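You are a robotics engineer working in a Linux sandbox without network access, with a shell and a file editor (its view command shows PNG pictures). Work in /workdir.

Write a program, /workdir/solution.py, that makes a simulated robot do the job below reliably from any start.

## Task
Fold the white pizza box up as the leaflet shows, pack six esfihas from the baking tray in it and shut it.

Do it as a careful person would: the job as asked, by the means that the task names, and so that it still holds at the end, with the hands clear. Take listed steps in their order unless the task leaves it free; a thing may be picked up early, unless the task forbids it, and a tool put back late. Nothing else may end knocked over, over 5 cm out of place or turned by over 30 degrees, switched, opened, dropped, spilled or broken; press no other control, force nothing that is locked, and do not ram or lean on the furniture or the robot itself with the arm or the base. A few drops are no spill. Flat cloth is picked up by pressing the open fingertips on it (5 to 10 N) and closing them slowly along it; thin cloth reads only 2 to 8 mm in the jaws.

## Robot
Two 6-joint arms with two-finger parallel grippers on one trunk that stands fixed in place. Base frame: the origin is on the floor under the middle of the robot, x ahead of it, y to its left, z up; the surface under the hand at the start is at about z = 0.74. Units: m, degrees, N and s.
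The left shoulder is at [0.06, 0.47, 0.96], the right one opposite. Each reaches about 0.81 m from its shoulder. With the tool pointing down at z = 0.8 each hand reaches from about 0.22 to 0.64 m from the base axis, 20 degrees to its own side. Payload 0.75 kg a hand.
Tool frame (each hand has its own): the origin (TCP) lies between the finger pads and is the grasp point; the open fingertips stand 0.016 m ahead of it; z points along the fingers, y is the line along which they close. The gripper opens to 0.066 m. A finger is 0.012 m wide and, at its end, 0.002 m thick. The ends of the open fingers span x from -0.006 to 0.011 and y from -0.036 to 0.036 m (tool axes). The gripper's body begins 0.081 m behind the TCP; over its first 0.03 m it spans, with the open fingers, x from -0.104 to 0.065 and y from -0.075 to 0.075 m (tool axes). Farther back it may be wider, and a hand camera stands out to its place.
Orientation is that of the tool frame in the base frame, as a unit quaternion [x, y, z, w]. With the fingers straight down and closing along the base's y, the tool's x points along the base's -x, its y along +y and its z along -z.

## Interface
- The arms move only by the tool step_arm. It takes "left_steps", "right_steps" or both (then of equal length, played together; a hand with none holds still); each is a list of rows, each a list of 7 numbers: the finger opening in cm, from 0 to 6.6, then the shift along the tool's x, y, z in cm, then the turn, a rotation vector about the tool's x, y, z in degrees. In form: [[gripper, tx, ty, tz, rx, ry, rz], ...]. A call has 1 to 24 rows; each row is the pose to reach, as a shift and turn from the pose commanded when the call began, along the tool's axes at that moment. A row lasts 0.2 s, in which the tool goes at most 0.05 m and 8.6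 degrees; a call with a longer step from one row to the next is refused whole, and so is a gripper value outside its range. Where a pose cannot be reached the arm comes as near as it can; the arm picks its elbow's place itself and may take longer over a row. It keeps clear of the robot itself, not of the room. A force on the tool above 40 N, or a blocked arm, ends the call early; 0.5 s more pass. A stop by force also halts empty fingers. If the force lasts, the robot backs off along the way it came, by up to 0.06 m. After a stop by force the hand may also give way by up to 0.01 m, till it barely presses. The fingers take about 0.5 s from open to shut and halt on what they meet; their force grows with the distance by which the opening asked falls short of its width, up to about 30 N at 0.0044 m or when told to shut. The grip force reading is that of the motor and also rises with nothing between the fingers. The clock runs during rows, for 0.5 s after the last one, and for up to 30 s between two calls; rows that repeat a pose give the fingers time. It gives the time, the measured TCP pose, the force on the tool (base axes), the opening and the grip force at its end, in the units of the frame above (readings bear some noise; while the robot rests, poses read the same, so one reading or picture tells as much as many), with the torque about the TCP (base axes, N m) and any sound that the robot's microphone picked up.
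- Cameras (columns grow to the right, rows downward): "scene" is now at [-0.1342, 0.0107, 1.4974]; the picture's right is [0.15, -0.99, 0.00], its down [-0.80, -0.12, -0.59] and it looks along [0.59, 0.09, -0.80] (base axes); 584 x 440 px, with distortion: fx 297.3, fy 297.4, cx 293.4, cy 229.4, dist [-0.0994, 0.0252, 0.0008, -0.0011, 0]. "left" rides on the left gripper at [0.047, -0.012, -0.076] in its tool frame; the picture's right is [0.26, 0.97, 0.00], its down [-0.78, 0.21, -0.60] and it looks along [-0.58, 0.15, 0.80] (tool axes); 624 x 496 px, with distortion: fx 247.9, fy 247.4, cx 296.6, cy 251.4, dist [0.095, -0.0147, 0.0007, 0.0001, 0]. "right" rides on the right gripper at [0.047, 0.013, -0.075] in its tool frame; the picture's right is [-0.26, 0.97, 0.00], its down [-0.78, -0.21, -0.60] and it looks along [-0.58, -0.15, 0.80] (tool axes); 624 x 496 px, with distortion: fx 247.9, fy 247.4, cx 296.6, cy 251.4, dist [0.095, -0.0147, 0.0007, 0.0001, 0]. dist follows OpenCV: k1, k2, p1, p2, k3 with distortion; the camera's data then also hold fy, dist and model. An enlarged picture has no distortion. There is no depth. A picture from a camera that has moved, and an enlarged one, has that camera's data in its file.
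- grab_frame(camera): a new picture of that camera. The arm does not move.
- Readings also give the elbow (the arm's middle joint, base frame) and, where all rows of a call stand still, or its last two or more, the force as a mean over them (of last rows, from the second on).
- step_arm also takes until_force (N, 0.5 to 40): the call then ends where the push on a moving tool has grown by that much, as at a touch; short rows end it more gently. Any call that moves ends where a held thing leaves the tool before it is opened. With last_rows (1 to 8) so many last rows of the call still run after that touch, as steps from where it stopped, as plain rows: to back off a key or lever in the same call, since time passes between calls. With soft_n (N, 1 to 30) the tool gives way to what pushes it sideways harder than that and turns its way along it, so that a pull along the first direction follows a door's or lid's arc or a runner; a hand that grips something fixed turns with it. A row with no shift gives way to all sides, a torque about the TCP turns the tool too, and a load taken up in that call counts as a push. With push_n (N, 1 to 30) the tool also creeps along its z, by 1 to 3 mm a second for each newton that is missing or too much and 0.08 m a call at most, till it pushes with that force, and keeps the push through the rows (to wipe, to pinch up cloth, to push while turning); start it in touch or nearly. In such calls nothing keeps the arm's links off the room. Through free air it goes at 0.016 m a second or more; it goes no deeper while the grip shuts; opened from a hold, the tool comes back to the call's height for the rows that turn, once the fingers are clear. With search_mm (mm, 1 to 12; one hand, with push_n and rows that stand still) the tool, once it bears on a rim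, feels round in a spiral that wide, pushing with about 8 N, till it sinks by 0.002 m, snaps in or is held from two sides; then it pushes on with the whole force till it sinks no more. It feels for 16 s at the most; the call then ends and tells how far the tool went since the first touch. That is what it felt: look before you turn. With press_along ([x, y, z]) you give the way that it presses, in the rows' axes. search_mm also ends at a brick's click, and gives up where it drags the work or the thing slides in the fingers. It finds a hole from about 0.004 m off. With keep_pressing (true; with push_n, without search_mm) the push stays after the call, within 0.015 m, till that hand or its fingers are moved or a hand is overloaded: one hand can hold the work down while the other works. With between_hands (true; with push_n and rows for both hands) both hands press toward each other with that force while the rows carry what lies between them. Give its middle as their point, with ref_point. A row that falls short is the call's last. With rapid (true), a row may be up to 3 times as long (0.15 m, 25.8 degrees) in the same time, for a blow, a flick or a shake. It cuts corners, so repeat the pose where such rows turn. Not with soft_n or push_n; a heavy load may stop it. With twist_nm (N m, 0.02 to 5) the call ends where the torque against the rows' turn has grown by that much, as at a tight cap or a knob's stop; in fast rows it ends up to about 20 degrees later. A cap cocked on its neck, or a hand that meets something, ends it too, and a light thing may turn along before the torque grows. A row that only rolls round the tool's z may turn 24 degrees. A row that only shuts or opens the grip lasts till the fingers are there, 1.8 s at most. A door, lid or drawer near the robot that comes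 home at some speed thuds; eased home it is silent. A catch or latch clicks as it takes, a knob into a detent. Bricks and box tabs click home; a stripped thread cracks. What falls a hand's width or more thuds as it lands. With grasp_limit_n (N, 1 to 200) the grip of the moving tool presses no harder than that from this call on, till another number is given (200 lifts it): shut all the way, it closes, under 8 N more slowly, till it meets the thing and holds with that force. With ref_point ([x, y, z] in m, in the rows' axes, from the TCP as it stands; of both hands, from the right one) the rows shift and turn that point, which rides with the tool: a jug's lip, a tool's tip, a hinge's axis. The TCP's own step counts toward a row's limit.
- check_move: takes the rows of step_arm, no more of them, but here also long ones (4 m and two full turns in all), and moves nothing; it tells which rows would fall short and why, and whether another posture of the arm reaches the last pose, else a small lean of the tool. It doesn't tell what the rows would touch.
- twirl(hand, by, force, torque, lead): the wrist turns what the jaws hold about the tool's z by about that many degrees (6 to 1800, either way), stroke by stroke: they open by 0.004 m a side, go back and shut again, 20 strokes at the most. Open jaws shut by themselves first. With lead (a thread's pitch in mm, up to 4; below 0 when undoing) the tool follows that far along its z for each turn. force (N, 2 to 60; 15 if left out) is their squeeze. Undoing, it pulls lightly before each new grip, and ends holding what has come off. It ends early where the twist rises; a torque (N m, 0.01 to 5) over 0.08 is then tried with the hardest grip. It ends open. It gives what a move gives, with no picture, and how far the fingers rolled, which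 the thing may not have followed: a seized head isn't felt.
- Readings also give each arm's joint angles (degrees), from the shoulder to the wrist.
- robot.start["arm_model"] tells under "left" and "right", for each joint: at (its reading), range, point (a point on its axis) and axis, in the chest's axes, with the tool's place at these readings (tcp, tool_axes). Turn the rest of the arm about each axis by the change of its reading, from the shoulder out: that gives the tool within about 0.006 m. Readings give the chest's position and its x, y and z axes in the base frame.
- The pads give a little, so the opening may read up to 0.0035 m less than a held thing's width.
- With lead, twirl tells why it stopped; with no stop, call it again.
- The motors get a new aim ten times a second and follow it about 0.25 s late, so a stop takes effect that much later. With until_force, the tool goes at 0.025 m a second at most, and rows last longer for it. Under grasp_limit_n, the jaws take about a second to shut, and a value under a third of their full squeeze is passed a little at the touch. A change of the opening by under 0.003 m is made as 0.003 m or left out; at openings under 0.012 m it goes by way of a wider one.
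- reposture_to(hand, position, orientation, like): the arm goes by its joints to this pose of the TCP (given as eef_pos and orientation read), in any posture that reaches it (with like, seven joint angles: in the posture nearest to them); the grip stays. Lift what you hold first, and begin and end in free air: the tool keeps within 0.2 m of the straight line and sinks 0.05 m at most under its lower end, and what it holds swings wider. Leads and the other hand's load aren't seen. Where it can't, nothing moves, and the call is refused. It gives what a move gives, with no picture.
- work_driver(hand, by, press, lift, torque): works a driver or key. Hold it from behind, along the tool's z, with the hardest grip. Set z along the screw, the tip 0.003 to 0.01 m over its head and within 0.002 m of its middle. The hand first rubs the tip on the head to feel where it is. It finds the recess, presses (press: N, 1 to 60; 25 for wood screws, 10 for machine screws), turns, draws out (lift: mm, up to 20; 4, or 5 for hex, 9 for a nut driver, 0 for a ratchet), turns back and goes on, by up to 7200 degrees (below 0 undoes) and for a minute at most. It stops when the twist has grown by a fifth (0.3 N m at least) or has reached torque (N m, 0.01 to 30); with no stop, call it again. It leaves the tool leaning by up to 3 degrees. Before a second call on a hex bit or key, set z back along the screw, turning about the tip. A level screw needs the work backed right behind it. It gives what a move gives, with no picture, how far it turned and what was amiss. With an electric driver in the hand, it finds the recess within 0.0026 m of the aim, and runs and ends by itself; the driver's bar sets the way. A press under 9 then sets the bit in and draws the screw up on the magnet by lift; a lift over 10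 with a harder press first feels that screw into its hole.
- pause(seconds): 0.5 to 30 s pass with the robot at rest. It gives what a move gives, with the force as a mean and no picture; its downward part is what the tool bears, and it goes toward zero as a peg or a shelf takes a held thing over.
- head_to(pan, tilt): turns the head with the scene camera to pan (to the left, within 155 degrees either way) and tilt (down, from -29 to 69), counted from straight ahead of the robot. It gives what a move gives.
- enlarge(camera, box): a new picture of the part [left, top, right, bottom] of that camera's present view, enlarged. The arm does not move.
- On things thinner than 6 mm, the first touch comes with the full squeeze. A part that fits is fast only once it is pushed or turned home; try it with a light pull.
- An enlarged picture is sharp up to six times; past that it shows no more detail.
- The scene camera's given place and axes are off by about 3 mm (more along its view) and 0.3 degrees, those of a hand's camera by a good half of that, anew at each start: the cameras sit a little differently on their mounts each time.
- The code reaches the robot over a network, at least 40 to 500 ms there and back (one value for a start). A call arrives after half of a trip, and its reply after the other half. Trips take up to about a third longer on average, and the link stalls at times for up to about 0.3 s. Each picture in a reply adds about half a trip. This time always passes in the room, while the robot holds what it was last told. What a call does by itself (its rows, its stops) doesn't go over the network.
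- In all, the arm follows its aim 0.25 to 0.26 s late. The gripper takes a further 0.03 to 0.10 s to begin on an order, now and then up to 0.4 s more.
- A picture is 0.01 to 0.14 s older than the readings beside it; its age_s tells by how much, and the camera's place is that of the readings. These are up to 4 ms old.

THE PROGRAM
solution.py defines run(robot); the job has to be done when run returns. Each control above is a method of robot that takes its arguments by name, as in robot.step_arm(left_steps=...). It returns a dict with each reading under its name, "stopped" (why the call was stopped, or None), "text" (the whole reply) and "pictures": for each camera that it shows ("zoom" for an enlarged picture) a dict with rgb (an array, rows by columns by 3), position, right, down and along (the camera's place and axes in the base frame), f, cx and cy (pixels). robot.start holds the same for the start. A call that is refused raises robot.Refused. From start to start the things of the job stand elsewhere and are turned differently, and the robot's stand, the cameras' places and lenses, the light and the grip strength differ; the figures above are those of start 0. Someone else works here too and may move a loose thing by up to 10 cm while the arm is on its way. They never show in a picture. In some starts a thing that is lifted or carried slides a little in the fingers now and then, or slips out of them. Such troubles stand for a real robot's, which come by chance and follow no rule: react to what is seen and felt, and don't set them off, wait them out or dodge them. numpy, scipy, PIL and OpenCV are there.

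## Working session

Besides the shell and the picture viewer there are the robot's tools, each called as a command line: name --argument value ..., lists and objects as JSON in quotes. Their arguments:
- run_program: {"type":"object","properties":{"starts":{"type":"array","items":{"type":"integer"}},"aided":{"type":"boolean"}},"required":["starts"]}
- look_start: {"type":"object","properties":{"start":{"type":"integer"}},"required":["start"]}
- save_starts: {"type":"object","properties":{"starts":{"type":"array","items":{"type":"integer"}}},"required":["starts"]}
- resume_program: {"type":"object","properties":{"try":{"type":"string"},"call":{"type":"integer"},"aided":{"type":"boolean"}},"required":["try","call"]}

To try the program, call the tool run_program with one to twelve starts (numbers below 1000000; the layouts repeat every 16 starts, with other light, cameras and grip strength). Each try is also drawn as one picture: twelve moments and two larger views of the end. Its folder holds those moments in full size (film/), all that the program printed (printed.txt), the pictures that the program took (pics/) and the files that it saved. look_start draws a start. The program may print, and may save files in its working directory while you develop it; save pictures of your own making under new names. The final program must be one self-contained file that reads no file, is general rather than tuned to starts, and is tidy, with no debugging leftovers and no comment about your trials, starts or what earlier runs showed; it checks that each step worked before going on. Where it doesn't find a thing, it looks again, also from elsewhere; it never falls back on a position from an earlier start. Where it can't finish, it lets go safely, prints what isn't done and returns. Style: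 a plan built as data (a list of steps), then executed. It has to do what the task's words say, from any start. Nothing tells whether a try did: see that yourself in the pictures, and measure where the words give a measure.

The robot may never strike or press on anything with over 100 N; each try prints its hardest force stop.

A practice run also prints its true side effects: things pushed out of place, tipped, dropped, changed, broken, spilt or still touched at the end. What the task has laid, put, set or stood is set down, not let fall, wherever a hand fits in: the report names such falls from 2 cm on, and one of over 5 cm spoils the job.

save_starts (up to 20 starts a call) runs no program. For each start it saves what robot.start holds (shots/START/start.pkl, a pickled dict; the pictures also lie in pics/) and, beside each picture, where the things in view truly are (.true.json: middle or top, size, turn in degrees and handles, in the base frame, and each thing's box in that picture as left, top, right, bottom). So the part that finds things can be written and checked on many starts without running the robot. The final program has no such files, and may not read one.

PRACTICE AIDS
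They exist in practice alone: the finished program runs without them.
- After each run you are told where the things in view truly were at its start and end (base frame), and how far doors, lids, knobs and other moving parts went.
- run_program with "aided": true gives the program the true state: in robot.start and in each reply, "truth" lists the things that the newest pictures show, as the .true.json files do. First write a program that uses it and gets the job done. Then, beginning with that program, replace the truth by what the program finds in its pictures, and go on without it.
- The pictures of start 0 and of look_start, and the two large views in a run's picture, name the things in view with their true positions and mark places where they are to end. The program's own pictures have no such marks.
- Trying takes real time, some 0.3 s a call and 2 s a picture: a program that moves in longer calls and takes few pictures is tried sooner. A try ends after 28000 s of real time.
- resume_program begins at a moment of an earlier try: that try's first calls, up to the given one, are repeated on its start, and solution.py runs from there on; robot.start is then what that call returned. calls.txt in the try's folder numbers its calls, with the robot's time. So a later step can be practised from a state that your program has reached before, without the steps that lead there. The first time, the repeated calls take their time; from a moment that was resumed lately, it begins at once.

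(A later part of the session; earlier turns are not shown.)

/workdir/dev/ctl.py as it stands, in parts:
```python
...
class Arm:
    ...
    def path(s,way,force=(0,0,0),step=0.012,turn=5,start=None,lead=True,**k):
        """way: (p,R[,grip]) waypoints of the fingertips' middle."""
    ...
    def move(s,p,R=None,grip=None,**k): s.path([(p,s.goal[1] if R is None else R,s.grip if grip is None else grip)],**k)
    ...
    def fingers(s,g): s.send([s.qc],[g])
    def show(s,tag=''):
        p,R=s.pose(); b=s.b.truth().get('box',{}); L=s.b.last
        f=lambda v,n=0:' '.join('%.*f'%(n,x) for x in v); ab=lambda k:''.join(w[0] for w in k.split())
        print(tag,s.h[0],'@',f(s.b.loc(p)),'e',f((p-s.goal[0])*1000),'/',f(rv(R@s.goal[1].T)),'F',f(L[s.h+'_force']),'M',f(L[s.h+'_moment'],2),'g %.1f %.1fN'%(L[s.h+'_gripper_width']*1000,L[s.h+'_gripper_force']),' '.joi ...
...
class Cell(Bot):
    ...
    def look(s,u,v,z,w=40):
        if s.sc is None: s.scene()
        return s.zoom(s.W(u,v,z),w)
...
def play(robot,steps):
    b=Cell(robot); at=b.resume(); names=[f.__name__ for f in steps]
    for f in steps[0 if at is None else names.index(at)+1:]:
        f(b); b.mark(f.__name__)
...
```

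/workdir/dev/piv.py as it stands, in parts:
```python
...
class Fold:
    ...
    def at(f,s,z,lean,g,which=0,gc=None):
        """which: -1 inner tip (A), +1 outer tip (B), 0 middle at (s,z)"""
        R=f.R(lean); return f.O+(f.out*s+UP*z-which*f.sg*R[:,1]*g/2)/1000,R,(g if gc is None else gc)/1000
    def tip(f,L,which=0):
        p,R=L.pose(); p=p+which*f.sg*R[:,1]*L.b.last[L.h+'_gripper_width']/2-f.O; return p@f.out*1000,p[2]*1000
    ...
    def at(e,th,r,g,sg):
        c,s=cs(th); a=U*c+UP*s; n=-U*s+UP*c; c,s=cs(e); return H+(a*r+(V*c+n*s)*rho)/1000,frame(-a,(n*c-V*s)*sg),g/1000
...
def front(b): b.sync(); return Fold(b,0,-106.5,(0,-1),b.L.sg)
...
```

```bash
cd /workdir/dev; cat lib0.py kin.py ctl.py
```

```text
import numpy as np, json, pickle, time
from scipy.spatial.transform import Rotation as Rot
def unit(v): v=np.asarray(v,float); return v/np.linalg.norm(v)
def frame(z,y):
    z=unit(z); y=np.asarray(y,float); y=unit(y-z*(y@z)); return np.column_stack([np.cross(y,z),y,z])
def rot(axis,deg): return Rot.from_rotvec(unit(axis)*np.radians(deg)).as_matrix()
DOWN=frame([0,0,-1],[0,1,0])
class Bot:
    def __init__(s,robot):
        s.r=robot; s.last=robot.start; s.cmd={h:s.pose(h) for h in('left','right')}; s.grip={h:robot.start[h+'_gripper_width']*100 for h in s.cmd}; s.log=[]
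    def pose(s,h): return np.array(s.last[h+'_eef_pos']),Rot.from_quat(s.last[h+'_orientation']).as_matrix()
    def goto(s,h,p,R,**k):
        s.last=s.r.reposture_to(hand=h,position=list(map(float,p)),orientation=list(map(float,Rot.from_matrix(R).as_quat())),**k); s.cmd[h]=(np.array(p,float),R)
    def path(s,h,way,grip=None,step=0.02,turn=6,hold=1,**k):
        if grip is not None: s.grip[h]=grip
        P=[];p0,R0=s.cmd[h]
        for p,R in way:
            p=np.array(p,float); w=Rot.from_matrix(R0.T@R).as_rotvec(); n=int(max(1,np.ceil(np.linalg.norm(p-p0)/step),np.ceil(np.degrees(np.linalg.norm(w))/turn)))
            P+=[(p0+(p-p0)*i/n,R0@Rot.from_rotvec(w*i/n).as_matrix()) for i in range(1,n+1)]; p0,R0=p,R
        P+=[P[-1]]*hold
        for i in range(0,len(P),24):
            p0,R0=s.cmd[h]
            rows=[[float(np.clip(s.grip[h],0,6.6))]+list(map(float,R0.T@(p-p0)*100))+list(map(float,np.degrees(Rot.from_matrix(R0.T@R).as_rotvec()))) for p,R in P[i:i+24]]
            s.last=s.r.step_arm(**{h+'_steps':rows},**k); s.cmd[h]=P[i:i+24][-1]
            if s.last['stopped']: print('STOP',s.last['stopped']); s.cmd[h]=s.pose(h); break
        return s.last
    def move(s,h,p,R=None,**k): return s.path(h,[(p,s.cmd[h][1] if R is None else R)],**k)
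    def scene(s):
        s.sc=s.r.grab_frame(camera='scene')['pictures']['scene']; return s.sc
    def zoom(s,X,w=50):
        p=s.sc; d=np.array(X)-p['position']; c=np.array([d@p['right'],d@p['down']])/(d@p['along'])*p['f']+[p['cx'],p['cy']]
        return s.r.enlarge(camera='scene',box=[int(max(0,c[0]-w)),int(max(0,c[1]-w*.75)),int(min(584,c[0]+w)),int(min(440,c[1]+w*.75))])['pictures']['zoom']
    def truth(s): return {t['name'].replace('white pizza box ','').replace('white pizza ',''):t for t in s.last.get('truth',[])}
    def angles(s): return {k:t['now'] for k,t in s.truth().items() if 'now' in t and abs(t['now'])>0.4}
    def show(s,h,tag=''):
        p,R=s.pose(h); pc,Rc=s.cmd[h]; b=s.truth().get('box',{})
        print(tag,h,np.round(p*1000,1),'d',np.round((p-pc)*1000,1),np.round(np.degrees(Rot.from_matrix(R@Rc.T).as_rotvec()),1),'F',s.last[h+'_force'],'g',s.last[h+'_gripper_width'],s.angles(),b.get('centre'),b.get('yaw'),b.get('tilt'),s.last.get('sound',''))
SHOULDER={'left':np.array([0.06,0.47,0.96]),'right':np.array([0.06,-0.47,0.96])}
LIM=np.array([[-175,175],[-104,70],[2,178],[-175,175],[-105,126],[-175,175]],float)
SG={'left':np.array([-1,1,1,-1,1,-1.]),'right':np.ones(6)}
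def Ry(a): c,s=np.cos(a),np.sin(a); return np.array([[c,0,s],[0,1,0],[-s,0,c]])
def Rz(a): c,s=np.cos(a),np.sin(a); return np.array([[c,-s,0],[s,c,0],[0,0,1]])
def fk(h,q,full=False):
    a=np.radians(np.asarray(q,float))*SG[h]; S=SHOULDER[h]
    R0=Rz(a[0]); R1=R0@Ry(a[1]); E=S+R1@[0.05955,0,0.3]; R2=R1@Ry(a[2]); W=E+R2@[0,0,0.3]; R3=R2@Rz(a[3]); R4=R3@Ry(a[4]); R=R4@Rz(a[5]); p=W+R@[0,0,0.1997]
    if full: return p,R,np.array([S,S,E,W,W,W]),np.array([R0[:,2],R1[:,1],R2[:,1],R3[:,2],R4[:,1],R[:,2]])*SG[h][:,None]
    return p,R
def ik(h,p,R,flip=False):
    w=p-R[:,2]*0.1997-SHOULDER[h]; a0=np.arctan2(w[1],w[0]); r=np.hypot(w[0],w[1]); d=np.hypot(r,w[2]); L=np.hypot(0.05955,0.3); off=np.arctan2(0.05955,0.3)
    if d>L+0.3: return None
    t=np.arctan2(r,w[2]); up=t-np.arccos((L*L+d*d-0.09)/(2*L*d)); fore=t+np.arccos((0.09+d*d-L*L)/(0.6*d))
    M=(Rz(a0)@Ry(fore)).T@R; s=-1 if flip else 1
    a4=s*np.arccos(np.clip(M[2,2],-1,1)); a3=np.arctan2(s*M[1,2],s*M[0,2]); a5=np.arctan2(s*M[2,1],-s*M[2,0])
    return np.degrees([a0,up-off,fore-up+off,a3,a4,a5])*SG[h]
def jq(r,h): return np.delete(np.array(r[h+'_joint angles']),2)
def ikv(h,P,R,flip):
    w=P-R[...,2]*0.1997-SHOULDER[h]; a0=np.arctan2(w[...,1],w[...,0]); r=np.hypot(w[...,0],w[...,1]); d=np.hypot(r,w[...,2]); L=np.hypot(0.05955,0.3); off=np.arctan2(0.05955,0.3)
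    t=np.arctan2(r,w[...,2]); up=t-np.arccos(np.clip((L*L+d*d-0.09)/(2*L*d),-1,1)); f=t+np.arccos(np.clip((0.09+d*d-L*L)/(0.6*d),-1,1))
    c,s_,cf,sf=np.cos(a0),np.sin(a0),np.cos(f),np.sin(f)
    M=np.stack([np.stack([c*cf,s_*cf,-sf],-1),np.stack([-s_,c,0*c],-1),np.stack([c*sf,s_*sf,cf],-1)],-2)@R; s=-1 if flip else 1
    return np.degrees(np.stack([a0,up-off,f-up+off,np.arctan2(s*M[...,1,2],s*M[...,0,2]),s*np.arccos(np.clip(M[...,2,2],-1,1)),np.arctan2(s*M[...,2,1],-s*M[...,2,0])],-1))*SG[h]
np.set_printoptions(suppress=True,linewidth=200)
TIP=np.array([0.003,0,0.0135])
HAND=np.array([[0,.075,-.081],[0,-.075,-.081],[0,.075,-.111],[0,-.075,-.111],[-.104,0,-.09],[.065,0,-.076],[.04,0,-.2],[-.04,0,-.2],[0,.04,-.2],[0,-.04,-.2]])
KP=np.array([43,230,220,70,35,10.])
def lever(h,q):
    p,R,O,A=fk(h,q,True); E=O[2];W=O[3];S=O[0]
    pts=[(S+(E-S)*0.65,0.8,1),((E+W)/2,0.95,2),(W+R[:,2]*0.09,0.75,5)]
    return np.array([sum(m*9.81*np.cross(c-O[j],[0,0,-1])@A[j] for c,m,k in pts if j<=k) for j in range(6)])
def sagfr(h,q):
    g=lever(h,q)
    return g*[0,.155,.145,.5,.8,0],np.array([.33,.1,.43,.12,.13,.3])+np.abs(g)*[0,.08,0,0,.07,0]
def rv(R): return np.degrees(Rot.from_matrix(R).as_rotvec())
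class Need(Exception): pass
class Arm:
    def __init__(s,bot,h,err):
        s.b=bot; s.h=h; s.flip=s.want=False; s.err=np.array(err,float); s.qc=s.q(); s.grip=bot.last[h+'_gripper_width']; s.dir=np.zeros(6); s.bias=np.zeros(6); s.goal=s.pose()
    def q(s):
        r=s.b.last; q0=jq(r,s.h); q=ik(s.h,np.array(r[s.h+'_eef_pos']),Rot.from_quat(r[s.h+'_orientation']).as_matrix(),q0[4]<0)
        return q if q is not None and np.abs(q-q0).max()<0.5 else q0
    def true(s,q):
        p,R=fk(s.h,q+s.err[:6]); return p+R@(s.err[6:9]/1000+TIP)+s.err[9:12]/1000,R
    def pose(s): return s.true(s.q())
    def raw(s,p,R,flip):
        q=ik(s.h,p-R@(s.err[6:9]/1000+TIP)-s.err[9:12]/1000,R,flip)
        return None if q is None else q-s.err[:6]
    def solve(s,p,R):
        q=s.raw(p,R,s.flip)
        if q is None: raise ValueError('reach %s'%p)
        if (q<LIM[:,0]+1).any() or (q>LIM[:,1]-1).any() or q[2]<18: raise ValueError('limit %s %s'%(p,q))
        return q
    def margins(s,P,R,flip):
        q=ikv(s.h,P-R@(s.err[6:9]/1000+TIP)-s.err[9:12]/1000,R,flip)-s.err[:6]; q=np.unwrap(q,period=360,axis=-2)
        X=P[...,None,:]+np.einsum('...ij,kj->...ki',R,HAND-TIP); plat=np.maximum(X[...,0]-.19,X[...,2]-.855).min(-1)*1000
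        m=np.minimum(q-LIM[:,0],LIM[:,1]-q).min(-1)
        return np.minimum.reduce([m,np.abs(q[...,4])-12,q[...,2]-25,63-q[...,1],plat]).min(-1)
    def margin(s,poses,flip): return s.margins(np.array([p for p,R in poses]),np.array([R for p,R in poses]),flip)
    def choose(s,make,opts=(1,-1),move=True):
        best=max((min(s.margin(make(o),f),15)-1*f,-i,f) for i,o in enumerate(opts) for f in(False,True)); print('choose %.0f %d %d'%best)
        if best[0]<2 and move:
            b=s.b; G=np.array(np.meshgrid(np.arange(.28,.455,.01),np.arange(.05,.46,.02),np.arange(-30,31,10.),indexing='ij')).reshape(3,-1).T; G=G[G[:,0]+np.maximum(-np.sin(np.radians(G[:,2]))*.3,np.sin(np.radians(G[:,2]))*.15)<.455]
            y0=np.degrees(np.arctan2(b.B[1,0],b.B[0,0])); Q=Rot.from_euler('z',(G[:,2]-y0)[:,None],degrees=True).as_matrix(); C=np.c_[G[:,:2],0*G[:,0]+.74]; m=-99
            for o in opts:
                ps=make(o); P=C[:,None]+np.einsum('gij,nj->gni',Q,np.array([p for p,R in ps])-b.c); R=Q[:,None]@np.array([R for p,R in ps])
                for f in(False,True): m=np.maximum(m,s.margins(P,R,f))
            i=np.argmax(np.minimum(m,12)-np.linalg.norm(C-b.c,axis=1)*20-np.abs(G[:,2])*.05); print('choose station',G[i].round(2),m[i].round()); raise Need(G[i])
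        s.want=best[2]; return opts[-best[1]]
    def go(s,p,R,g=None):
        """free move to a pose above the work"""
        p0,R0=s.goal; r=rv(R0.T@R); way=[(p0+(p-p0)*t,R0@Rot.from_rotvec(np.radians(r)*t).as_matrix()) for t in np.linspace(0,1,9)]
        if s.want==s.flip and np.linalg.norm(r)<60 and s.margin(way,s.flip)>-5: s.path([(p,R,s.grip if g is None else g)],step=0.04,turn=8)
        else: s.jump(p,R,s.want)
    def jump(s,p,R,flip=False):
        s.flip=s.want=flip; p=np.array(p,float); q=s.solve(p,R); q=q-sagfr(s.h,q)[0]; pc,Rc=fk(s.h,q)
        s.b.last=s.b.r.reposture_to(hand=s.h,position=pc.tolist(),orientation=Rot.from_matrix(Rc).as_quat().tolist(),like=np.insert(q,2,0).tolist()); s.qc=q; s.goal=(p,R)
    def send(s,Q,G,**k):
        rows=[];q0=s.qc;g0=s.grip
        for q,g in zip(Q,G):
            (p0,R0),(p1,R1)=fk(s.h,q0),fk(s.h,q); m=3 if k.get('rapid') else 1; n=int(max(1,np.ceil(np.linalg.norm(p1-p0)/0.047/m),np.ceil(np.linalg.norm(rv(R0.T@R1))/8.2/m)))
            rows+=[(q0+(q-q0)*i/n,g0+(g-g0)*i/n) for i in range(1,n+1)]; q0,g0=q,g
        for i in range(0,len(rows),24):
            p0,R0=fk(s.h,s.qc); out=[]
            for q,g in rows[i:i+24]:
                p,R=fk(s.h,q); out.append([float(np.clip(g*100,0,6.6))]+(R0.T@(p-p0)*100).tolist()+rv(R0.T@R).tolist())
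            s.b.last=s.b.r.step_arm(**{s.h+'_steps':out},**k); s.qc,s.grip=q,g
            s.b.log.append((s.h,s.qc,s.q(),s.b.last[s.h+'_force'],s.b.last[s.h+'_moment']))
            ex=[l for l in s.b.last['text'].split('\n') if not l.startswith(('clock','left_','right_','chest','head','stops so far','left joints allow','right joints allow'))]
            if ex: print(str(ex)[:150])
            if s.b.last['stopped'] and 'left the tool' in s.b.last['stopped']: s.qc=s.q(); return s.send([q for q,g in rows[i:][-1:]],[rows[-1][1]])
            if s.b.last['stopped']: s.show('STOP'); s.b.look(*s.b.loc(s.pose()[0]),60); raise SystemExit
    def path(s,way,force=(0,0,0),step=0.012,turn=5,start=None,lead=True,**k):
        """way: (p,R[,grip]) waypoints of the fingertips' middle."""
        p0,R0=start or s.goal; g0=s.grip; D=[];G=[]
        for w in way:
            p,R=np.array(w[0],float),w[1]; g=w[2] if len(w)>2 else g0; r=rv(R0.T@R); n=int(max(1,np.ceil(np.linalg.norm(p-p0)/step),np.ceil(np.linalg.norm(r)/turn)))
            for i in range(1,n+1): D.append(s.solve(p0+(p-p0)*i/n,R0@Rot.from_rotvec(np.radians(r)*i/n).as_matrix())); G.append(g0+(g-g0)*i/n)
            p0,R0,g0=p,R,g
        s.goal=(p0,R0); Q=[]; prev=s.q(); first=lead
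        for q in D:
            sag,f=sagfr(s.h,q); p,R,O,A=fk(s.h,q,True); push=np.degrees(np.cross(p+R@TIP-O,force)*A).sum(1)/KP
            d=np.clip((q-prev)/0.08,-1,1); s.dir=np.clip(s.dir+2*d,-1,1)
            if first: Q.append(prev-sag+0.8*f*s.dir+push); G.insert(0,s.grip); first=False
            Q.append(q-sag+f*s.dir+push); prev=q
        s.send(Q,G,**k)
    def move(s,p,R=None,grip=None,**k): s.path([(p,s.goal[1] if R is None else R,s.grip if grip is None else grip)],**k)
    def settle(s,tol=0.001,n=3):
        for i in range(n):
            p,R=s.pose()
            if np.linalg.norm(p-s.goal[0])<tol: break
            q=s.solve(*s.goal); e=q-s.q(); sag,f=sagfr(s.h,q); d=np.sign(e)*(np.abs(e)>0.05)
            qc=np.where(d==0,s.qc,np.where(d*s.dir>0.9,s.qc+e,q-sag+f*d)); s.dir=np.where(d==0,s.dir,d); s.send([qc],[s.grip])
    def touch(s,p,F=3,over=0.004):
        s.move(np.array(p)+[0,0,0.008]); s.settle(); s.move(np.array(p)-[0,0,over],force=(0,0,-F),step=0.004); dz=s.pose()[0][2]-p[2]; s.goal=(np.array(p)+[0,0,dz-0.001],s.goal[1]); return dz
    def check(s,p,R):
        p0,R0=fk(s.h,s.qc); p,R=fk(s.h,s.solve(np.array(p,float),R))
        return s.b.r.check_move(**{s.h+'_steps':[[s.grip*100]+(R0.T@(p-p0)*100).tolist()+rv(R0.T@R).tolist()]})['text']
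    def fingers(s,g): s.send([s.qc],[g])
    def show(s,tag=''):
        p,R=s.pose(); b=s.b.truth().get('box',{}); L=s.b.last
        f=lambda v,n=0:' '.join('%.*f'%(n,x) for x in v); ab=lambda k:''.join(w[0] for w in k.split())
        print(tag,s.h[0],'@',f(s.b.loc(p)),'e',f((p-s.goal[0])*1000),'/',f(rv(R@s.goal[1].T)),'F',f(L[s.h+'_force']),'M',f(L[s.h+'_moment'],2),'g %.1f %.1fN'%(L[s.h+'_gripper_width']*1000,L[s.h+'_gripper_force']),' '.join('%s=%.0f'%(ab(k),v) for k,v in s.b.angles().items() if abs(v)>1.5),'box',f(np.array(b.get('centre',[0]))*1000),b.get('yaw'),b.get('tilt') or '',L.get('sound') or '')
def aim(az,tilt,roll=0): return rot([0,0,1],az)@rot([0,1,0],-tilt)@rot([0,0,1],roll)@DOWN
ERR6={'left':[0.6,0.5,0.1,-2.3,1.,4.4,-2.,-1.5,0.1,4.7,-1.9,-1.1],'right':[0.5,0.2,0.,-1.5,1.5,-2.1,-4.,0.3,0.8,7.,3.4,-1.4]}
ERR6['left'][6:9]=[-0.4,-0.4,-0.7]; ERR6['right'][6:9]=[-0.2,1.1,1.0]
class Cell(Bot):
    def __init__(s,robot,state=None):
        Bot.__init__(s,robot); s.L=Arm(s,'left',ERR6['left']); s.R=Arm(s,'right',ERR6['right']); s.sync(); s.sc=None
    def sync(s):
        T=s.truth().get('box')
        if T is None: print('no box'); return
        s.c=np.array(T['centre'][:2]+[0.74]); s.B=rot([0,0,1],T['yaw'])
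    def W(s,u,v,z): return s.c+s.B@np.array([u,v,z])/1000
    def loc(s,p): return s.B.T@(p-s.c)*1000
    def look(s,u,v,z,w=40):
        if s.sc is None: s.scene()
        return s.zoom(s.W(u,v,z),w)
    def cam(s,h): return s.r.grab_frame(camera=h)['pictures'][h]
    def done(s): pickle.dump(s.log,open('log.pkl','wb'))
    def mark(s,name):
        if s.last['clock']<5 or s.last.get('mock'): return
        st={h:{k:v for k,v in a.__dict__.items() if k!='b'} for h,a in(('L',s.L),('R',s.R))}; st.update(name=name,c=s.c,B=s.B)
        pickle.dump(st,open('/workdir/state/%.2f_%.4f.pkl'%(s.last['clock'],s.last['left_eef_pos'][0]),'wb')); print('MARK',name,'clock',s.last['clock'])
    def resume(s):
        if s.last['clock']==0: return None
        import glob; f=min(glob.glob('/workdir/state/*.pkl'),key=lambda f:np.abs(np.array(f[15:-4].split('_'),float)-[s.last['clock'],s.last['left_eef_pos'][0]])@[1,300]); st=pickle.load(open(f,'rb')); s.L.__dict__.update(st['L']); s.R.__dict__.update(st['R']); s.c=st['c']; s.B=st['B']; return st['name']
def play(robot,steps):
    b=Cell(robot); at=b.resume(); names=[f.__name__ for f in steps]
    for f in steps[0 if at is None else names.index(at)+1:]:
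        f(b); b.mark(f.__name__)
def do(b,f,*a,**k):
    for i in range(3):
        try: return f(b,*a,**k)
        except Need as e: shift(b,*e.args[0])
    raise ValueError('no station')
```

```bash
cd /workdir/dev; cat piv.py; cat e19.py; cat mk.sh last.sh
```

```text
UP=np.array([0,0,1.])
def swing(p,R,O,axis,deg): Q=rot(axis,deg); return O+Q@(p-O),Q@R
class Fold:
    """Plane across a crease: s outward from the hinge, z up from the table (mm); lean>0 tips the hand inward."""
    def __init__(f,b,u,v,out,sg=1,gam=0):
        f.O=b.W(u,v,0); f.out=b.B@np.array([out[0],out[1],0.]); f.ax=np.cross(UP,-f.out); f.sg=sg; f.gam=gam
    def R(f,lean): return rot(f.ax,lean)@rot(f.out,f.gam)@frame(-UP,f.out*f.sg)
    def at(f,s,z,lean,g,which=0,gc=None):
        """which: -1 inner tip (A), +1 outer tip (B), 0 middle at (s,z)"""
        R=f.R(lean); return f.O+(f.out*s+UP*z-which*f.sg*R[:,1]*g/2)/1000,R,(g if gc is None else gc)/1000
    def tip(f,L,which=0):
        p,R=L.pose(); p=p+which*f.sg*R[:,1]*L.b.last[L.h+'_gripper_width']/2-f.O; return p@f.out*1000,p[2]*1000
    def pick(f,L,s,leans):
        def make(o): f.sg=o; return [f.at(s,10,l,40)[:2] for l in leans]
        f.sg=L.choose(make); return f
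def width(L): return L.b.last[L.h+'_gripper_width']*1000
def pry(b,L,f,se,press,sq,leans,out=7,push=3,dg=9,verbose=True,turn=4,flat=-1.5):
    f.pick(L,se-33,range(-10,leans[-1]+6,6))
    L.go(*f.at(se+out,60,-7,66,1)); L.path([f.at(se+out,20,-7,66,1)]); f.O[2]+=L.touch(f.at(se+out,0,-7,66,1)[0],1)-0.001
    L.path([f.at(se-push,0,-7,66,1)],force=(0,0,-2),step=0.004); sb=f.tip(L,1)[0]
    L.path([f.at(sb,0,flat,66,1)],force=(0,0,-press)); sa=f.tip(L,-1)[0]
    L.send([L.qc],[0.066-(dg+3)/1000],grasp_limit_n=sq)
    if verbose: L.show('shut')
    for lean in leans:
        w=width(L); L.path([f.at(sa,3,lean,w-1,-1,w-dg)],force=(0,0,-press),turn=turn)
        if verbose or lean==leans[-1]: L.show('lean %d'%lean)
        if b.last[L.h+'_gripper_force']<1.0: break
    sa=f.tip(L,-1)[0]; w=width(L); L.path([f.at(sa,3,lean,w,-1),f.at(sa,3,lean-10,min(66,w+15),-1)],force=(0,0,-5),grasp_limit_n=200,start=f.at(sa,3,lean,w,-1)[:2]); L.path([f.at(sa-2,12,lean-15,66,-1),f.at(sa-2,60,lean/3,66,-1)]); b.sync(); L.show('up')
def drag(b,x,y,at=(0,60)):
    L=b.L; b.sync(); P=b.W(at[0],at[1],3); R=b.B@DOWN; d=np.array([x,y,0.74])-b.c; L.want=False
    L.go(P+[0,0,0.08],R); L.move(P+[0,0,0.02],grip=0.066); L.touch(P,2); p=L.goal[0]; L.move(p,force=(0,0,-12))
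    L.move(p+d+unit(d)*0.01,force=(0,0,-12),step=0.02); L.move(L.goal[0]+[0,0,0.07]); b.sync(); L.show('dragged')
    if b.last.get('mock'): b.c=np.array([x,y,.74]); b.sync=lambda:0
def angle(b,n,d=0): return b.angles().get(n,d) if not b.last.get('mock') else d
def carry(b,L,x,y,yaw,lift=0.004):
    p,R=L.goal; c0=b.c.copy(); y0=np.degrees(np.arctan2(b.B[1,0],b.B[0,0])); c1=np.array([x,y,0.74]); way=[]
    for t in np.linspace(0,1,6):
        Q=rot(UP,(yaw-y0)*t); way.append((c0+(c1-c0)*t+Q@(p-c0)+UP*lift,Q@R))
    L.path(way+[(way[-1][0]-UP*lift,way[-1][1])],step=0.02); b.c=c1; b.B=rot(UP,yaw)
    if b.last.get('mock'): b.sync=lambda:0
    b.sync()
def earcarry(b,u,sv,x,y,yaw):
    L=b.L; f=Fold(b,u,103*sv,(0,sv)); f.pick(L,30,[-42])
    L.go(*f.at(70,45,-42,28,1)); L.path([f.at(64,8,-42,28,1)]); L.settle(); L.path([f.at(50,2,-42,28,1),f.at(26,2,-42,28,1)],step=0.006)
    L.path([f.at(15,17.5,-42,6)]); L.send([L.qc],[0],grasp_limit_n=12); L.show('pinch')
    carry(b,L,x,y,yaw); L.show('carried')
    f=Fold(b,u,103*sv,(0,sv),f.sg); L.path([f.at(26,3,-42,28,1)],grasp_limit_n=200); L.path([f.at(60,3,-42,28,1),f.at(70,50,-42,28,1)]); b.sync(); L.show('off')
def cs(a): return np.cos(np.radians(a)),np.sin(np.radians(a))
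def held(f,lean,r,g=3,gc=0): c,s=cs(90+lean); return f.at(r*c,1.5+r*s,lean,g,0,gc)
def bite(b,L,f,th,lean,Lf=41.8,ra=8,slack=12,press=5,grip=200):
    c,s=cs(th); A=np.array([ra*c-1.5*s,1.5+ra*s+1.5*c]); E=np.array([Lf*c+1.5*s,1.5+Lf*s-1.5*c]); c,s=cs(lean); g=(E-A)@[c,s]; D=(E-A)@[-s,c]; M=A+np.array([c,s])*g/2; back=np.array([-s,c])
    L.go(*f.at(*(M+back*(D+20)),lean,g+slack+6)); L.path([f.at(*(M+back*(D+8)),lean,g+slack+6)]); L.settle(); L.path([f.at(*M,lean,g+slack)]); L.path([f.at(*M,lean,g)],grasp_limit_n=grip)
    r=Lf-D; L.path([held(f,lean,r)],force=(0,0,-press),step=0.003); L.show('bit D=%.0f'%D); return r
def turn(b,L,f,r,leans,press=8,verbose=True):
    for l in leans:
        l0=np.degrees(np.arcsin(L.goal[1][:,2]@f.out)); L.path([held(f,x,r) for x in np.linspace(l0,l,int(abs(l-l0)/7)+2)[1:]],force=(0,0,-press),turn=8)
        if verbose: L.show('turn %d'%l)
def letgo(b,L,f,r,th):
    turn(b,L,f,r,[th-90],3,False); L.path([held(f,th-90,r,16,16)]); L.path([held(f,th-90,65,16,16)]); b.sync(); L.show('off')

def side(b,su,v=50):
    L=b.L; n='right side' if su>0 else 'left side'
    pry(b,L,Fold(b,101.5*su,135,(su,0)),40,20,12,(12,24,36),push=1,verbose=False); c,s=cs(angle(b,n,20))
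    pry(b,L,Fold(b,101.5*su,v,(su,0)),41.8*c+1.5*s,20,10,(12,24,36,46),push=0,verbose=False,dg=7)
    f=Fold(b,101.5*su,v,(su,0)).pick(L,0,range(-20,55,10)); r=bite(b,L,f,angle(b,n,38),-20); turn(b,L,f,7,[20,50]); letgo(b,L,f,7,78)
def shift(b,x,y,yaw,th=82,sides=(1,-1)):
    L=b.L; y0=np.degrees(np.arctan2(b.B[1,0],b.B[0,0])); c1=np.array([x,y,.74])
    def make(o):
        p,R,g=held(Fold(b,101.5*o[0],o[1],(o[0],0),o[2]),th-90,17)
        return [(b.c+(c1-b.c)*t+rot(UP,(yaw-y0)*t)@(p-b.c),rot(UP,(yaw-y0)*t)@R) for t in np.linspace(0,1,5)]
    su,v,sg=L.choose(make,[(su,v,sg) for v in(50,0) for su in sides for sg in(1,-1)],False); f=Fold(b,101.5*su,v,(su,0),sg)
    L.go(*held(f,th-90,65,32,32)); L.path([held(f,th-90,17,32,32)]); L.send([L.qc],[0],grasp_limit_n=200); carry(b,L,x,y,yaw,0.002)
    L.fingers(0.026); L.move(L.goal[0]-L.goal[1][:,2]*0.05); b.sync(); L.show('shifted')
def ear(b,su,sv,top=148,back=85,press=10,rho=36,z=18):
    L=b.L; n=('right' if su>0 else 'left'); th=max(80,angle(b,n+' side',75)); e0=angle(b,n+(' back ear' if sv>0 else ' front ear'),0)
    H=b.W(101.5*su,103*sv,1.5); U=b.B[:,0]*su; V=b.B[:,1]*sv
    def at(e,th,r,g,sg):
        c,s=cs(th); a=U*c+UP*s; n=-U*s+UP*c; c,s=cs(e); return H+(a*r+(V*c+n*s)*rho)/1000,frame(-a,(n*c-V*s)*sg),g/1000
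    sg=L.choose(lambda o:[at(e,min(87,th+e/4),z,0,o)[:2] for e in range(0,top+1,12)])
    L.go(*at(e0,th,64,32,sg)); L.path([at(e0,th,z,32,sg)]); L.fingers(0)
    way=lambda a,c:[at(e,min(87,th+e/4),z,0,sg) for e in np.linspace(a,c,int(abs(c-a)/10)+2)[1:]]
    L.path(way(e0,90),force=(0,0,-press),turn=8)
    L.path(way(90,top),force=(0,0,-press),turn=8)
    L.path(way(top,back),force=(0,0,-press/2),turn=8); L.path([at(back,th+3,z,16,sg)]); L.path([at(back,th+3,68,16,sg)]); b.sync(); L.show('ear off')
def refresh(b): b.look(0,60,20,130)
def pitch(b,su,sv,top,press=8,rho=30):
    L=b.L; f=Fold(b,(101.5-rho+5)*su,106.5*sv,(0,sv)).pick(L,0,range(0,-top-5,-10))
    def at(l,g,r=15): c,s=cs(l); return f.at(-3.5*c-r*s,1.5+r*c-3.5*s,l,g)
    L.go(*f.at(0,72,0,30)); L.path([f.at(0,17,0,30)]); L.path([at(0,0)]); L.path([at(0,0,11)],force=(0,0,-press))
    for l in(top/2,top):
        l0=np.degrees(np.arcsin(L.goal[1][:,2]@f.out)); L.path([at(x,0,11) for x in np.linspace(l0,-l,4)[1:]],force=(0,0,-press)); L.show('pitch %d'%l)
    L.path([at(x,0,11) for x in np.linspace(-top,0,6)[1:]],force=(0,0,-3)); L.path([at(0,20,14)]); L.path([f.at(0,75,0,20)]); b.sync(); L.show('off')
def strip(b,d=(10,1,1)):
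    """hinge points and end of the front strip as (s outward from its root, z)"""
    a=np.cumsum([angle(b,n,x) for n,x in zip(('front wall','wall top','inner wall'),d)]); P=[np.array([0,1.5])]
    for l,t in zip((42.8,7.3,38.9),a): P.append(P[-1]+l*np.array(cs(t)))
    return np.array(P),a
def curl1(b,lean=-48,top=52,press=6,share=0.4):
    L=b.L; f=Fold(b,0,-156.6,(0,-1)).pick(L,5,range(lean,top+8,10)); P,a=strip(b); se,ze=P[3][0]-50.1,P[3][1]-1.5; sb=se-(ze-1)*np.tan(np.radians(-lean))
    L.go(*f.at(se+14,50,lean,34,1)); L.path([f.at(se+10,8,lean,34,1)]); L.settle(); L.path([f.at(se,1.5,lean,34,1),f.at(sb,1.5,lean,34,1)],step=0.006)
    r=39-min(28,(ze-1)/cs(lean)[0])
    def at(l,r,g=3,gc=0): c,s=cs(90+l); c2,s2=cs((90+l)*share); return f.at(r*c+7.3*(c2-1),3+r*s+7.3*s2,l,g,0,gc)
    L.path([at(lean,r)],step=0.004); L.show('bit %d'%r)
    for l0,l1 in((lean,0),(0,top)): L.path([at(l,r) for l in np.linspace(l0,l1,8)[1:]],force=(0,0,-press),turn=8); L.show('turn %d'%l1)
    L.path([at(l,r) for l in np.linspace(top,-10,9)[1:]],force=(0,0,-2),turn=8); L.path([at(-10,r,18,18)]); L.path([at(-10,65,18,18)]); b.sync(); L.show('off')
def frontpry(b,leans,press=18,sq=9):
    P,a=strip(b,(10,30,40)); pry(b,b.L,Fold(b,0,-106.5,(0,-1)),P[1:3,0].max()+1.5,press,sq,leans,out=max(7,P[3,0]-P[2,0]),push=0,dg=7)
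def chain(f,a,r,lean=None,g=3,gc=0,dz=0):
    """fingers on the inner wall, r from its hinge, with the strip at absolute angles a"""
    P=np.array([0,1.5+dz])+42.8*np.array(cs(a[0]))+7.3*np.array(cs(a[1]))+r*np.array(cs(a[2]))
    return f.at(*P,a[2]-90 if lean is None else lean,g,0,gc)
def raise1(b,lean=-48,r=16):
    L=b.L; f=Fold(b,0,-106.5,(0,-1)); P,a=strip(b); se,ze=P[3][0],P[3][1]-1.5
    def make(o): f.sg=o; return [f.at(se,2,lean,34,1)[:2]]+[chain(f,(min(76,t-20),t-30,t),28)[:2] for t in range(40,165,10)]
    f.sg=L.choose(make); sb=se-(39-r)*cs(90+lean)[0]; zb=ze-(39-r)*cs(90+lean)[1]
    L.go(*f.at(se+14,50,lean,30,1)); L.path([f.at(se+10,8,lean,30,1)]); L.settle(); L.path([f.at(se,max(1.5,zb),lean,30,1),f.at(sb,max(1.5,zb),lean,30,1)],step=0.006)
    t0=90+lean; L.path([chain(f,(t0-22,t0-11,t0),r)],step=0.004)
    L.path([chain(f,(t-28,t-14,t),r) for t in np.linspace(t0+8,105,9)],turn=8); L.show('up')
    L.path([chain(f,(t*.8-4,t*.9-2,t),r) for t in np.linspace(95,t0,8)],turn=8); L.path([chain(f,(30,36,t0),r,g=18,gc=18)]); b.sync(); L.show('loose'); b.L.sg=f.sg
def raise2(b,lean=-48,r=28,top=103):
    L=b.L; f=Fold(b,0,-106.5,(0,-1),L.sg); P,a=strip(b,(25,6,6)); c,s=cs(90+lean); M=P[1]-np.array([c,s])*(42.8-r)+np.array([s,-c])*3
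    L.path([f.at(*M,lean,18)],step=0.006); L.show('deep'); L.path([held(f,lean,r)],step=0.004,force=(0,0,-3)); L.show('bit')
    turn(b,L,f,r,[top-90],5); turn(b,L,f,r,[-28],2); L.path([held(f,-28,r,16,16)]); b.sync(); f=Fold(b,0,-106.5,(0,-1),L.sg); L.path([held(f,-30,72,18,18)]); L.show('out')
def front(b): b.sync(); return Fold(b,0,-106.5,(0,-1),b.L.sg)
def over(b,r=28,top=162):
    L=b.L; f=front(b); P,a=strip(b,(48,8,8)); L.path([chain(f,a,r,g=14,gc=14)]); L.path([chain(f,a,r)])
    def ang(t): t1=a[0]+(t-a[2])*0.27; return t1,t1+(t-t1)*0.62,t
    L.path([chain(f,ang(t),r) for t in np.linspace(a[2]+8,top,13)],turn=8,force=(0,0,-5)); L.show('over'); f=front(b); l=top-90
    x,z=f.tip(L,1); print(x,z); L.path([f.at(x,z-2,l,8,1),f.at(x-1,z-8,l-6,14,1),f.at(x-1,43,l-20,20,1)],force=(0,0,-4),step=0.004); L.show('down'); f=front(b); x,z=f.tip(L,1); print(x,z); b.look(0,-100,20,60)
    L.path([f.at(-25,41,30,24,1),f.at(-25,39,-4,24,1)],force=(0,0,-5)); L.show('upright'); f=front(b); print(f.tip(L,1)); b.look(0,-100,20,60)
def tuck(b):
    L=b.L; f=front(b)
    L.path([f.at(-26,38,-4,2,1)],force=(0,0,-5),step=0.002); L.path([f.at(-28,37,22,2,-1)],force=(0,0,-5)); L.show('closed'); L.path([f.at(-28,37,22,g,-1) for g in range(8,54,6)],force=(0,0,-5)); L.show('swapped'); f=front(b); print(f.tip(L,-1))
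    L.path([f.at(-30,36,6,48,-1),f.at(-29,33,0,36,-1),f.at(-26,26,0,29,-1)],force=(0,0,-4),step=0.005); L.show('half'); b.look(0,-100,20,60); f=front(b); print(f.tip(L,-1))
    L.path([f.at(-20,20,0,22,-1),f.at(-9,16,0,10,-1,6)],force=(0,0,-4),step=0.004); L.show('shut')
    L.path([f.at(-9,9,0,10,-1,6)],force=(0,0,-12),step=0.004); L.show('pressed'); b.look(0,-100,20,60)
    L.fingers(0.02); L.show('open'); L.fingers(0.04); L.move(L.goal[0]+[0,0,0.08]); L.show('off'); b.look(0,-100,20,60)
def overbend(b,L,f,r,top,press=8):
    """from a shallow pinch: turn, then the outer tip carries the flap on while the inner one stands on the card"""
    turn(b,L,f,r,[54],press,False); way=[]
    for phi,g in((146,14),(148,22),((148+top)/2,24),(top,24)):
        c,s=cs(phi); z=3+r*s; way.append(f.at(r*c,z-1,min(54,np.degrees(np.arcsin(min(1,(z-3)/g)))),g,1))
    L.path(way,force=(0,0,-press-3),step=0.004); L.show('flat'); print(np.round(f.tip(L,1)),np.round(f.tip(L,-1)))
    L.path([f.at(r*cs(150)[0],3+r*cs(150)[1],15,24,1),f.at(-12,30,5,26,1),f.at(8,36,0,30,1),f.at(12,65,0,30,1)]); b.sync(); L.show('off')
def side3(b,su,v=30,top=160,r=28):
    L=b.L; th=angle(b,'right side' if su>0 else 'left side',72); f=Fold(b,101.5*su,v,(su,0)).pick(L,0,range(-10,60,8)); l=max(th-90,-10)
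    L.go(*held(f,l,65,26,26)); L.path([held(f,l,r,26,26)]); L.settle(); L.fingers(0); overbend(b,L,f,r,top)
def fold(b,L,f,a,th0,top,Lf=41.8,press=18,short=4,verbose=True):
    """inner tip stands on the card, a inside the crease; the outer finger draws the flap over"""
    f.pick(L,-a+20,range(-5,52,8)); way=[]; A=np.array([-a,3.]); rt=Lf-12
    for phi in np.arange(th0,top+6,6).clip(0,top):
        c,s=cs(phi); n=np.array([s,-c])*1.5+[0,1.5]
        if phi<=135: l=min(45,(phi-th0)*0.95); g=(n+Lf*np.array([c,s])-A)@cs(l); rt=min(Lf-10,(A+g*np.array(cs(l))-n)@[c,s])
        else: d=n+rt*np.array([c,s])-A; l=min(45,np.degrees(np.arctan2(d[1],d[0]))); g=np.hypot(*d); rt-=0.8
        way.append((l,min(66,g)))
    L.go(*f.at(-a,60,0,66,-1)); L.path([f.at(-a,15,0,66,-1)]); f.O[2]+=L.touch(f.at(-a,3,0,66,-1)[0],2)-0.001; L.path([f.at(-a,3,0,66,-1)],force=(0,0,-press))
    n=len(way)*2//3
    for part in(way[:n],way[n:]):
        L.path([f.at(-a,3,l,g,-1,g-short) for l,g in part],force=(0,0,-press),turn=8)
        if verbose: L.show('fold l=%.0f g=%.0f'%part[-1]); print(np.round(f.tip(L,1)),np.round(f.tip(L,-1)))
    a=-f.tip(L,-1)[0]; g0=width(L); L.path([f.at(-a,3,l,g,-1) for l,g in zip([30,35,35,30,22,14,6,0],np.linspace(g0+4,66,8))],force=(0,0,-press*0.6),turn=8)
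    L.path([f.at(-a+4,15,0,66,-1),f.at(-a+4,60,0,66,-1)]); b.sync(); L.show('off')
def side3(b,su,v=30,top=162):
    fold(b,b.L,Fold(b,101.5*su,v,(su,0)),45,angle(b,'right side' if su>0 else 'left side',72),top)
def raiseA(b): b.L.sg=1
def raiseB(b): b.look(0,-100,20,60); raise2(b)
def overA(b): over(b)
def tuckA(b): tuck(b)
def run(robot): play(robot,[raiseA,raiseB,overA,tuckA])
#!/bin/bash
cd /workdir/dev; cat lib0.py kin.py ctl.py piv.py $1 > ../solution.py; python mock.py ${2:-6} $3
#!/bin/bash
# usage: last.sh [n pics]  -> montage of last run's pictures in /tmp/a.png
d=$(ls -d /workdir/runs/* | tail -1)
python3 - $d "$@" <<'P'
import sys,glob
from PIL import Image,ImageDraw
d=sys.argv[1]; f=[x for x in sorted(glob.glob(d+'/pics/*.png')) if '/000_' not in x and 'scene' not in x]
a=sys.argv[2:]
if a and ':' in a[0]: f=eval('f[%s]'%a[0])
elif a: f=[x for x in f if any(x.split('/')[-1].startswith(k.zfill(3)+'_') for k in a)]
n=len(f); c=1 if n==1 else 2 if n in(2,4) else 3 if n<=9 else 4; w=520 if c==3 else 600 if c<3 else 420; h=int(w*0.78)
W=Image.new('RGB',(w*c,h*((n+c-1)//c)))
for i,x in enumerate(f):
    im=Image.open(x).convert('RGB').resize((w,h),Image.LANCZOS).point(lambda v:255*(v/255)**0.8); ImageDraw.Draw(im).text((4,4),x.split('/')[-1][:-4],fill=(255,255,0)); W.paste(im,((i%c)*w,(i//c)*h))
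W.save('/tmp/a.png')
P
```

resume_program --try "042_start6" --call 281 --aided true

```text
start 6: the program ran to its end; ended at 560 s after 27 calls; force stops 0; side effects: none; picture: runs/043_start6/film.png
truly, at the start (base frame, m): white pizza box middle [0.413, 0.142, 0.741], turned 1.0 degrees; esfiha middle [0.474, -0.345, 0.753], turned 1.0 degrees; white pizza box inside top [0.412, 0.144, 0.743], turned 1.0 degrees; esfiha middle [0.397, -0.318, 0.753], turned 51.0 degrees; esfiha middle [0.502, -0.268, 0.753], turned -99.0 degrees; esfiha middle [0.452, -0.163, 0.753], turned -149.0 degrees; esfiha middle [0.424, -0.24, 0.753], turned -49.0 degrees; esfiha middle [0.529, -0.19, 0.753], turned 161.0 degrees; white pizza box front wall middle [0.415, 0.014, 0.741], turned to -0.0 degrees (shut 90.0, open 0.0); white pizza box left front ear middle [0.292, 0.01, 0.741], turned to 0.0 degrees (shut 90.0, open 0.0); white pizza box wall top middle [0.416, -0.011, 0.741], turned to 0.0 degrees (shut 90.0, open 0.0); white pizza box inner wall middle [0.416, -0.035, 0.741], turned to 0.0 degrees (shut 90.0, open 0.0); white pizza box left side middle [0.289, 0.14, 0.741], turned to 0.0 degrees (shut 90.0, open 0.0); white pizza box right front ear middle [0.538, 0.014, 0.741], turned to 0.0 degrees (shut 90.0, open 0.0); white pizza box right side middle [0.536, 0.145, 0.741], turned to 0.0 degrees (shut 90.0, open 0.0); baking tray middle [0.463, -0.254, 0.744], turned 161.0 degrees
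truly, at the end (base frame, m): white pizza box middle [0.329, 0.434, 0.742], turned -10.0 degrees; esfiha middle [0.474, -0.345, 0.753], turned 1.0 degrees; white pizza box inside top [0.329, 0.436, 0.743], turned -10.0 degrees; esfiha middle [0.397, -0.318, 0.753], turned 51.0 degrees; esfiha middle [0.502, -0.268, 0.753], turned -99.0 degrees; esfiha middle [0.452, -0.163, 0.753], turned -149.0 degrees; esfiha middle [0.424, -0.24, 0.753], turned -49.0 degrees; esfiha middle [0.529, -0.19, 0.753], turned 161.0 degrees; white pizza box inner wall middle [0.302, 0.282, 0.779], turned to 25.5 degrees (shut 90.0, open 0.0); white pizza box wall top middle [0.303, 0.286, 0.756], turned to 43.0 degrees (shut 90.0, open 0.0); white pizza box front wall middle [0.307, 0.308, 0.747], turned to 15.0 degrees (shut 90.0, open 0.0); white pizza box right front ear middle [0.387, 0.312, 0.766], turned to 74.9 degrees (shut 90.0, open 0.0); white pizza box left front ear middle [0.234, 0.339, 0.765], turned to 75.9 degrees (shut 90.0, open 0.0); white pizza box right side middle [0.432, 0.416, 0.763], turned to 83.4 degrees (shut 90.0, open 0.0); white pizza box left side middle [0.227, 0.452, 0.763], turned to 84.6 degrees (shut 90.0, open 0.0); white pizza box right back ear middle [0.427, 0.528, 0.766], turned to 75.2 degrees (shut 90.0, open 0.0)
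truly, parts that move: white pizza box front wall turns from 90 (shut) to 0 (open) degrees: -0 at the start, -0 to 93.5 on the way, 15 at the end; white pizza box left front ear turns from 90 (shut) to 0 (open) degrees: 0 at the start, -9.1 to 145.8 on the way, 75.9 at the end; white pizza box wall top turns from 90 (shut) to 0 (open) degrees: 0 at the start, 0 to 81.4 on the way, 43 at the end; white pizza box inner wall turns from 90 (shut) to 0 (open) degrees: 0 at the start, 0 to 50.6 on the way, 25.5 at the end; white pizza box left side turns from 90 (shut) to 0 (open) degrees: 0 at the start, 0 to 92.1 on the way, 84.6 at the end; white pizza box right front ear turns from 90 (shut) to 0 (open) degrees: 0 at the start, -3.6 to 143.5 on the way, 74.9 at the end; white pizza box right side turns from 90 (shut) to 0 (open) degrees: 0 at the start, 0 to 89.2 on the way, 83.4 at the end; white pizza box left back ear turns from 90 (shut) to 0 (open) degrees: -2.9 at the start, -2.9 to 144.7 on the way, 75 at the end
 fw=26 iw=6 rfe=75 lfe=76 ls=80 lbe=75 box 316 356 742 -8.0  
bit l @ -1 -128 17 e -1 -1 -3 / -0 0 0 F 2 -6 -5 M 0.11 -0.03 0.14 g 2.3 21.5N wt=6 fw=40 iw=5 rfe=75 lfe=76 ls=80 lbe=75 box 316 357 742 -9.0  
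turn 13 l @ -3 -98 27 e -2 2 -2 / 1 0 -1 F 3 -3 -1 M 0.37 0.09 -0.10 g 3.3 21.2N wt=6 fw=94 iw=5 rfe=106 lfe=108 ls=78 lbe=75 box 319 362 741 -10.0  
turn -28 l @ -2 -120 25 e -2 0 -1 / -0 0 0 F -3 5 3 M -0.01 0.13 0.06 g 2.0 20.9N wt=5 fw=61 iw=4 rfe=81 lfe=81 ls=78 lbe=75 box 316 357 742 -9.0  
out l @ -1 -143 65 e -1 -0 1 / -0 0 -0 F 0 1 -4 M -0.07 -0.03 -0.03 g 19.1 0.3N iw=4 wt=5 fw=50 rfe=77 lfe=77 ls=78 lbe=75 box 317 359 743 -9.0 1 
MARK raiseB clock 527.0
over l @ -2 -84 54 e -2 1 -3 / 1 0 -0 F -5 2 8 M 0.05 0.17 0.00 g 2.0 20.7N iw=38 wt=57 fw=66 rfe=85 lfe=83 ls=78 lbe=75 box 320 364 742 -9.0  
-16.687038179675056 55.151989509531376
down l @ -0 -86 44 e -1 -3 9 / -1 -0 -0 F 0 4 19 M -0.66 0.38 -0.25 g 24.1 7.7N iw=44 wt=53 fw=66 rfe=83 lfe=83 ls=79 lbe=75 box 320 364 742 -9.0  
-13.615013497710535 53.70927678232673
upright l @ 2 -69 39 e 2 0 -0 / -0 -0 0 F -2 3 6 M -0.09 0.00 -0.05 g 24.1 0.1N iw=51 wt=70 fw=82 rfe=89 lfe=89 rs=88 ls=88 rbe=75 box 320 364 742 -9.0  
(np.float64(-25.456810357142924), np.float64(38.61550726960028))
MARK overA clock 540.5
closed l @ -1 -76 35 e -1 3 -2 / 0 -0 -0 F 2 1 7 M -0.02 0.07 -0.02 g 2.0 0.1N iw=48 wt=71 fw=84 rfe=89 lfe=89 rs=87 ls=87 rbe=75 box 318 361 741 -10.0  
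swapped l @ -0 -101 46 e -0 1 -0 / 0 0 -0 F -0 0 -2 M -0.07 -0.05 0.03 g 50.2 0.4N iw=39 wt=62 fw=51 rfe=82 lfe=83 rs=83 ls=84 rbe=75 box 317 346 742 -9.0  
(np.float64(-47.106924360202946), np.float64(36.55901564431463))
half l @ -1 -98 27 e -2 -3 1 / -0 -0 -0 F 1 -3 8 M -0.09 0.11 0.05 g 29.7 1.5N iw=44 wt=81 rfe=75 lfe=76 rs=84 ls=85 rbe=75 box 321 372 742 -10.0  
(np.float64(3.2157183721566813), np.float64(26.577643505068636))
shut l @ -2 -101 15 e -2 2 -1 / 0 0 0 F -4 4 2 M 0.03 0.05 -0.01 g 7.3 0.3N iw=26 wt=43 fw=16 rfe=75 lfe=76 rs=83 ls=85 lbe=75 box 328 422 742 -10.0  
pressed l @ -3 -101 5 e -3 2 -4 / 1 1 -0 F 0 -0 4 M 0.16 0.04 0.05 g 7.6 1.0N iw=28 wt=52 fw=2 rfe=75 lfe=76 rs=83 ls=85 lbe=75 box 328 424 742 -10.0  
open l @ -4 -102 4 e -4 2 -5 / 0 1 -0 F -2 0 4 M 0.00 -0.04 0.02 g 20.5 0.1N iw=26 wt=43 rfe=75 lfe=76 rs=83 ls=85 lbe=75 box 328 427 742 -10.0  
off l @ 0 -102 89 e 1 0 -0 / 0 0 0 F -0 -1 -3 M -0.01 -0.07 0.02 g 40.6 0.1N iw=26 wt=43 fw=15 rfe=75 lfe=76 rs=83 ls=85 lbe=75 box 329 434 742 -10.0  
MARK tuckA clock 559.7
```

```bash
cd /workdir/dev; grep -n "540.5" ../runs/043_start6/calls.txt | cut -c1-120; cat >> piv.py <<'E'
def tuck(b):
    L=b.L; f=front(b)
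    L.path([f.at(-26,38,-4,2,1)],force=(0,0,-5),step=0.002); L.path([f.at(-28,36,20,2,-1),f.at(-28,36,42,2,-1)],force=(0,0,-5)); L.show('closed'); L.path([f.at(-28,36,42,g,-1) for g in range(8,50,6)],force=(0,0,-5)); L.show('swapped'); f=front(b); print(f.tip(L,-1))
    L.path([f.at(-29,35,20,46,-1),f.at(-29,34,0,42,-1),f.at(-29,31,0,33,-1),f.at(-26,26,0,29,-1)],force=(0,0,-4),step=0.005); L.show('half'); b.look(0,-100,20,60); f=front(b); print(f.tip(L,-1))
    L.path([f.at(-20,20,0,22,-1),f.at(-9,16,0,10,-1,6)],force=(0,0,-4),step=0.004); L.show('shut')
    L.path([f.at(-9,9,0,10,-1,6)],force=(0,0,-12),step=0.004); L.show('pressed'); b.look(0,-100,20,60)
    L.fingers(0.02); L.show('open'); L.fingers(0.04); L.move(L.goal[0]+[0,0,0.08]); L.show('off'); b.look(0,-100,20,60)
E
cat > e20.py <<'E'
def overA(b): b.L.sg=1
def tuckA(b): b.look(0,-100,20,60); tuck(b)
def run(robot): play(robot,[overA,tuckA])
E
./mk.sh e20.py 2>&1 | tail -3
```

```text
295:295 540.5 s step_arm
                                                                ^^^^^^^^^^^^^^^^^^^^^^^^^^^^^^^^^^^^^
ValueError: limit [0.39599463 0.05224547 0.84217604] [ 51.90793072  43.55445814  61.07977826  -0.2870151   76.9806152  175.48291301]
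```

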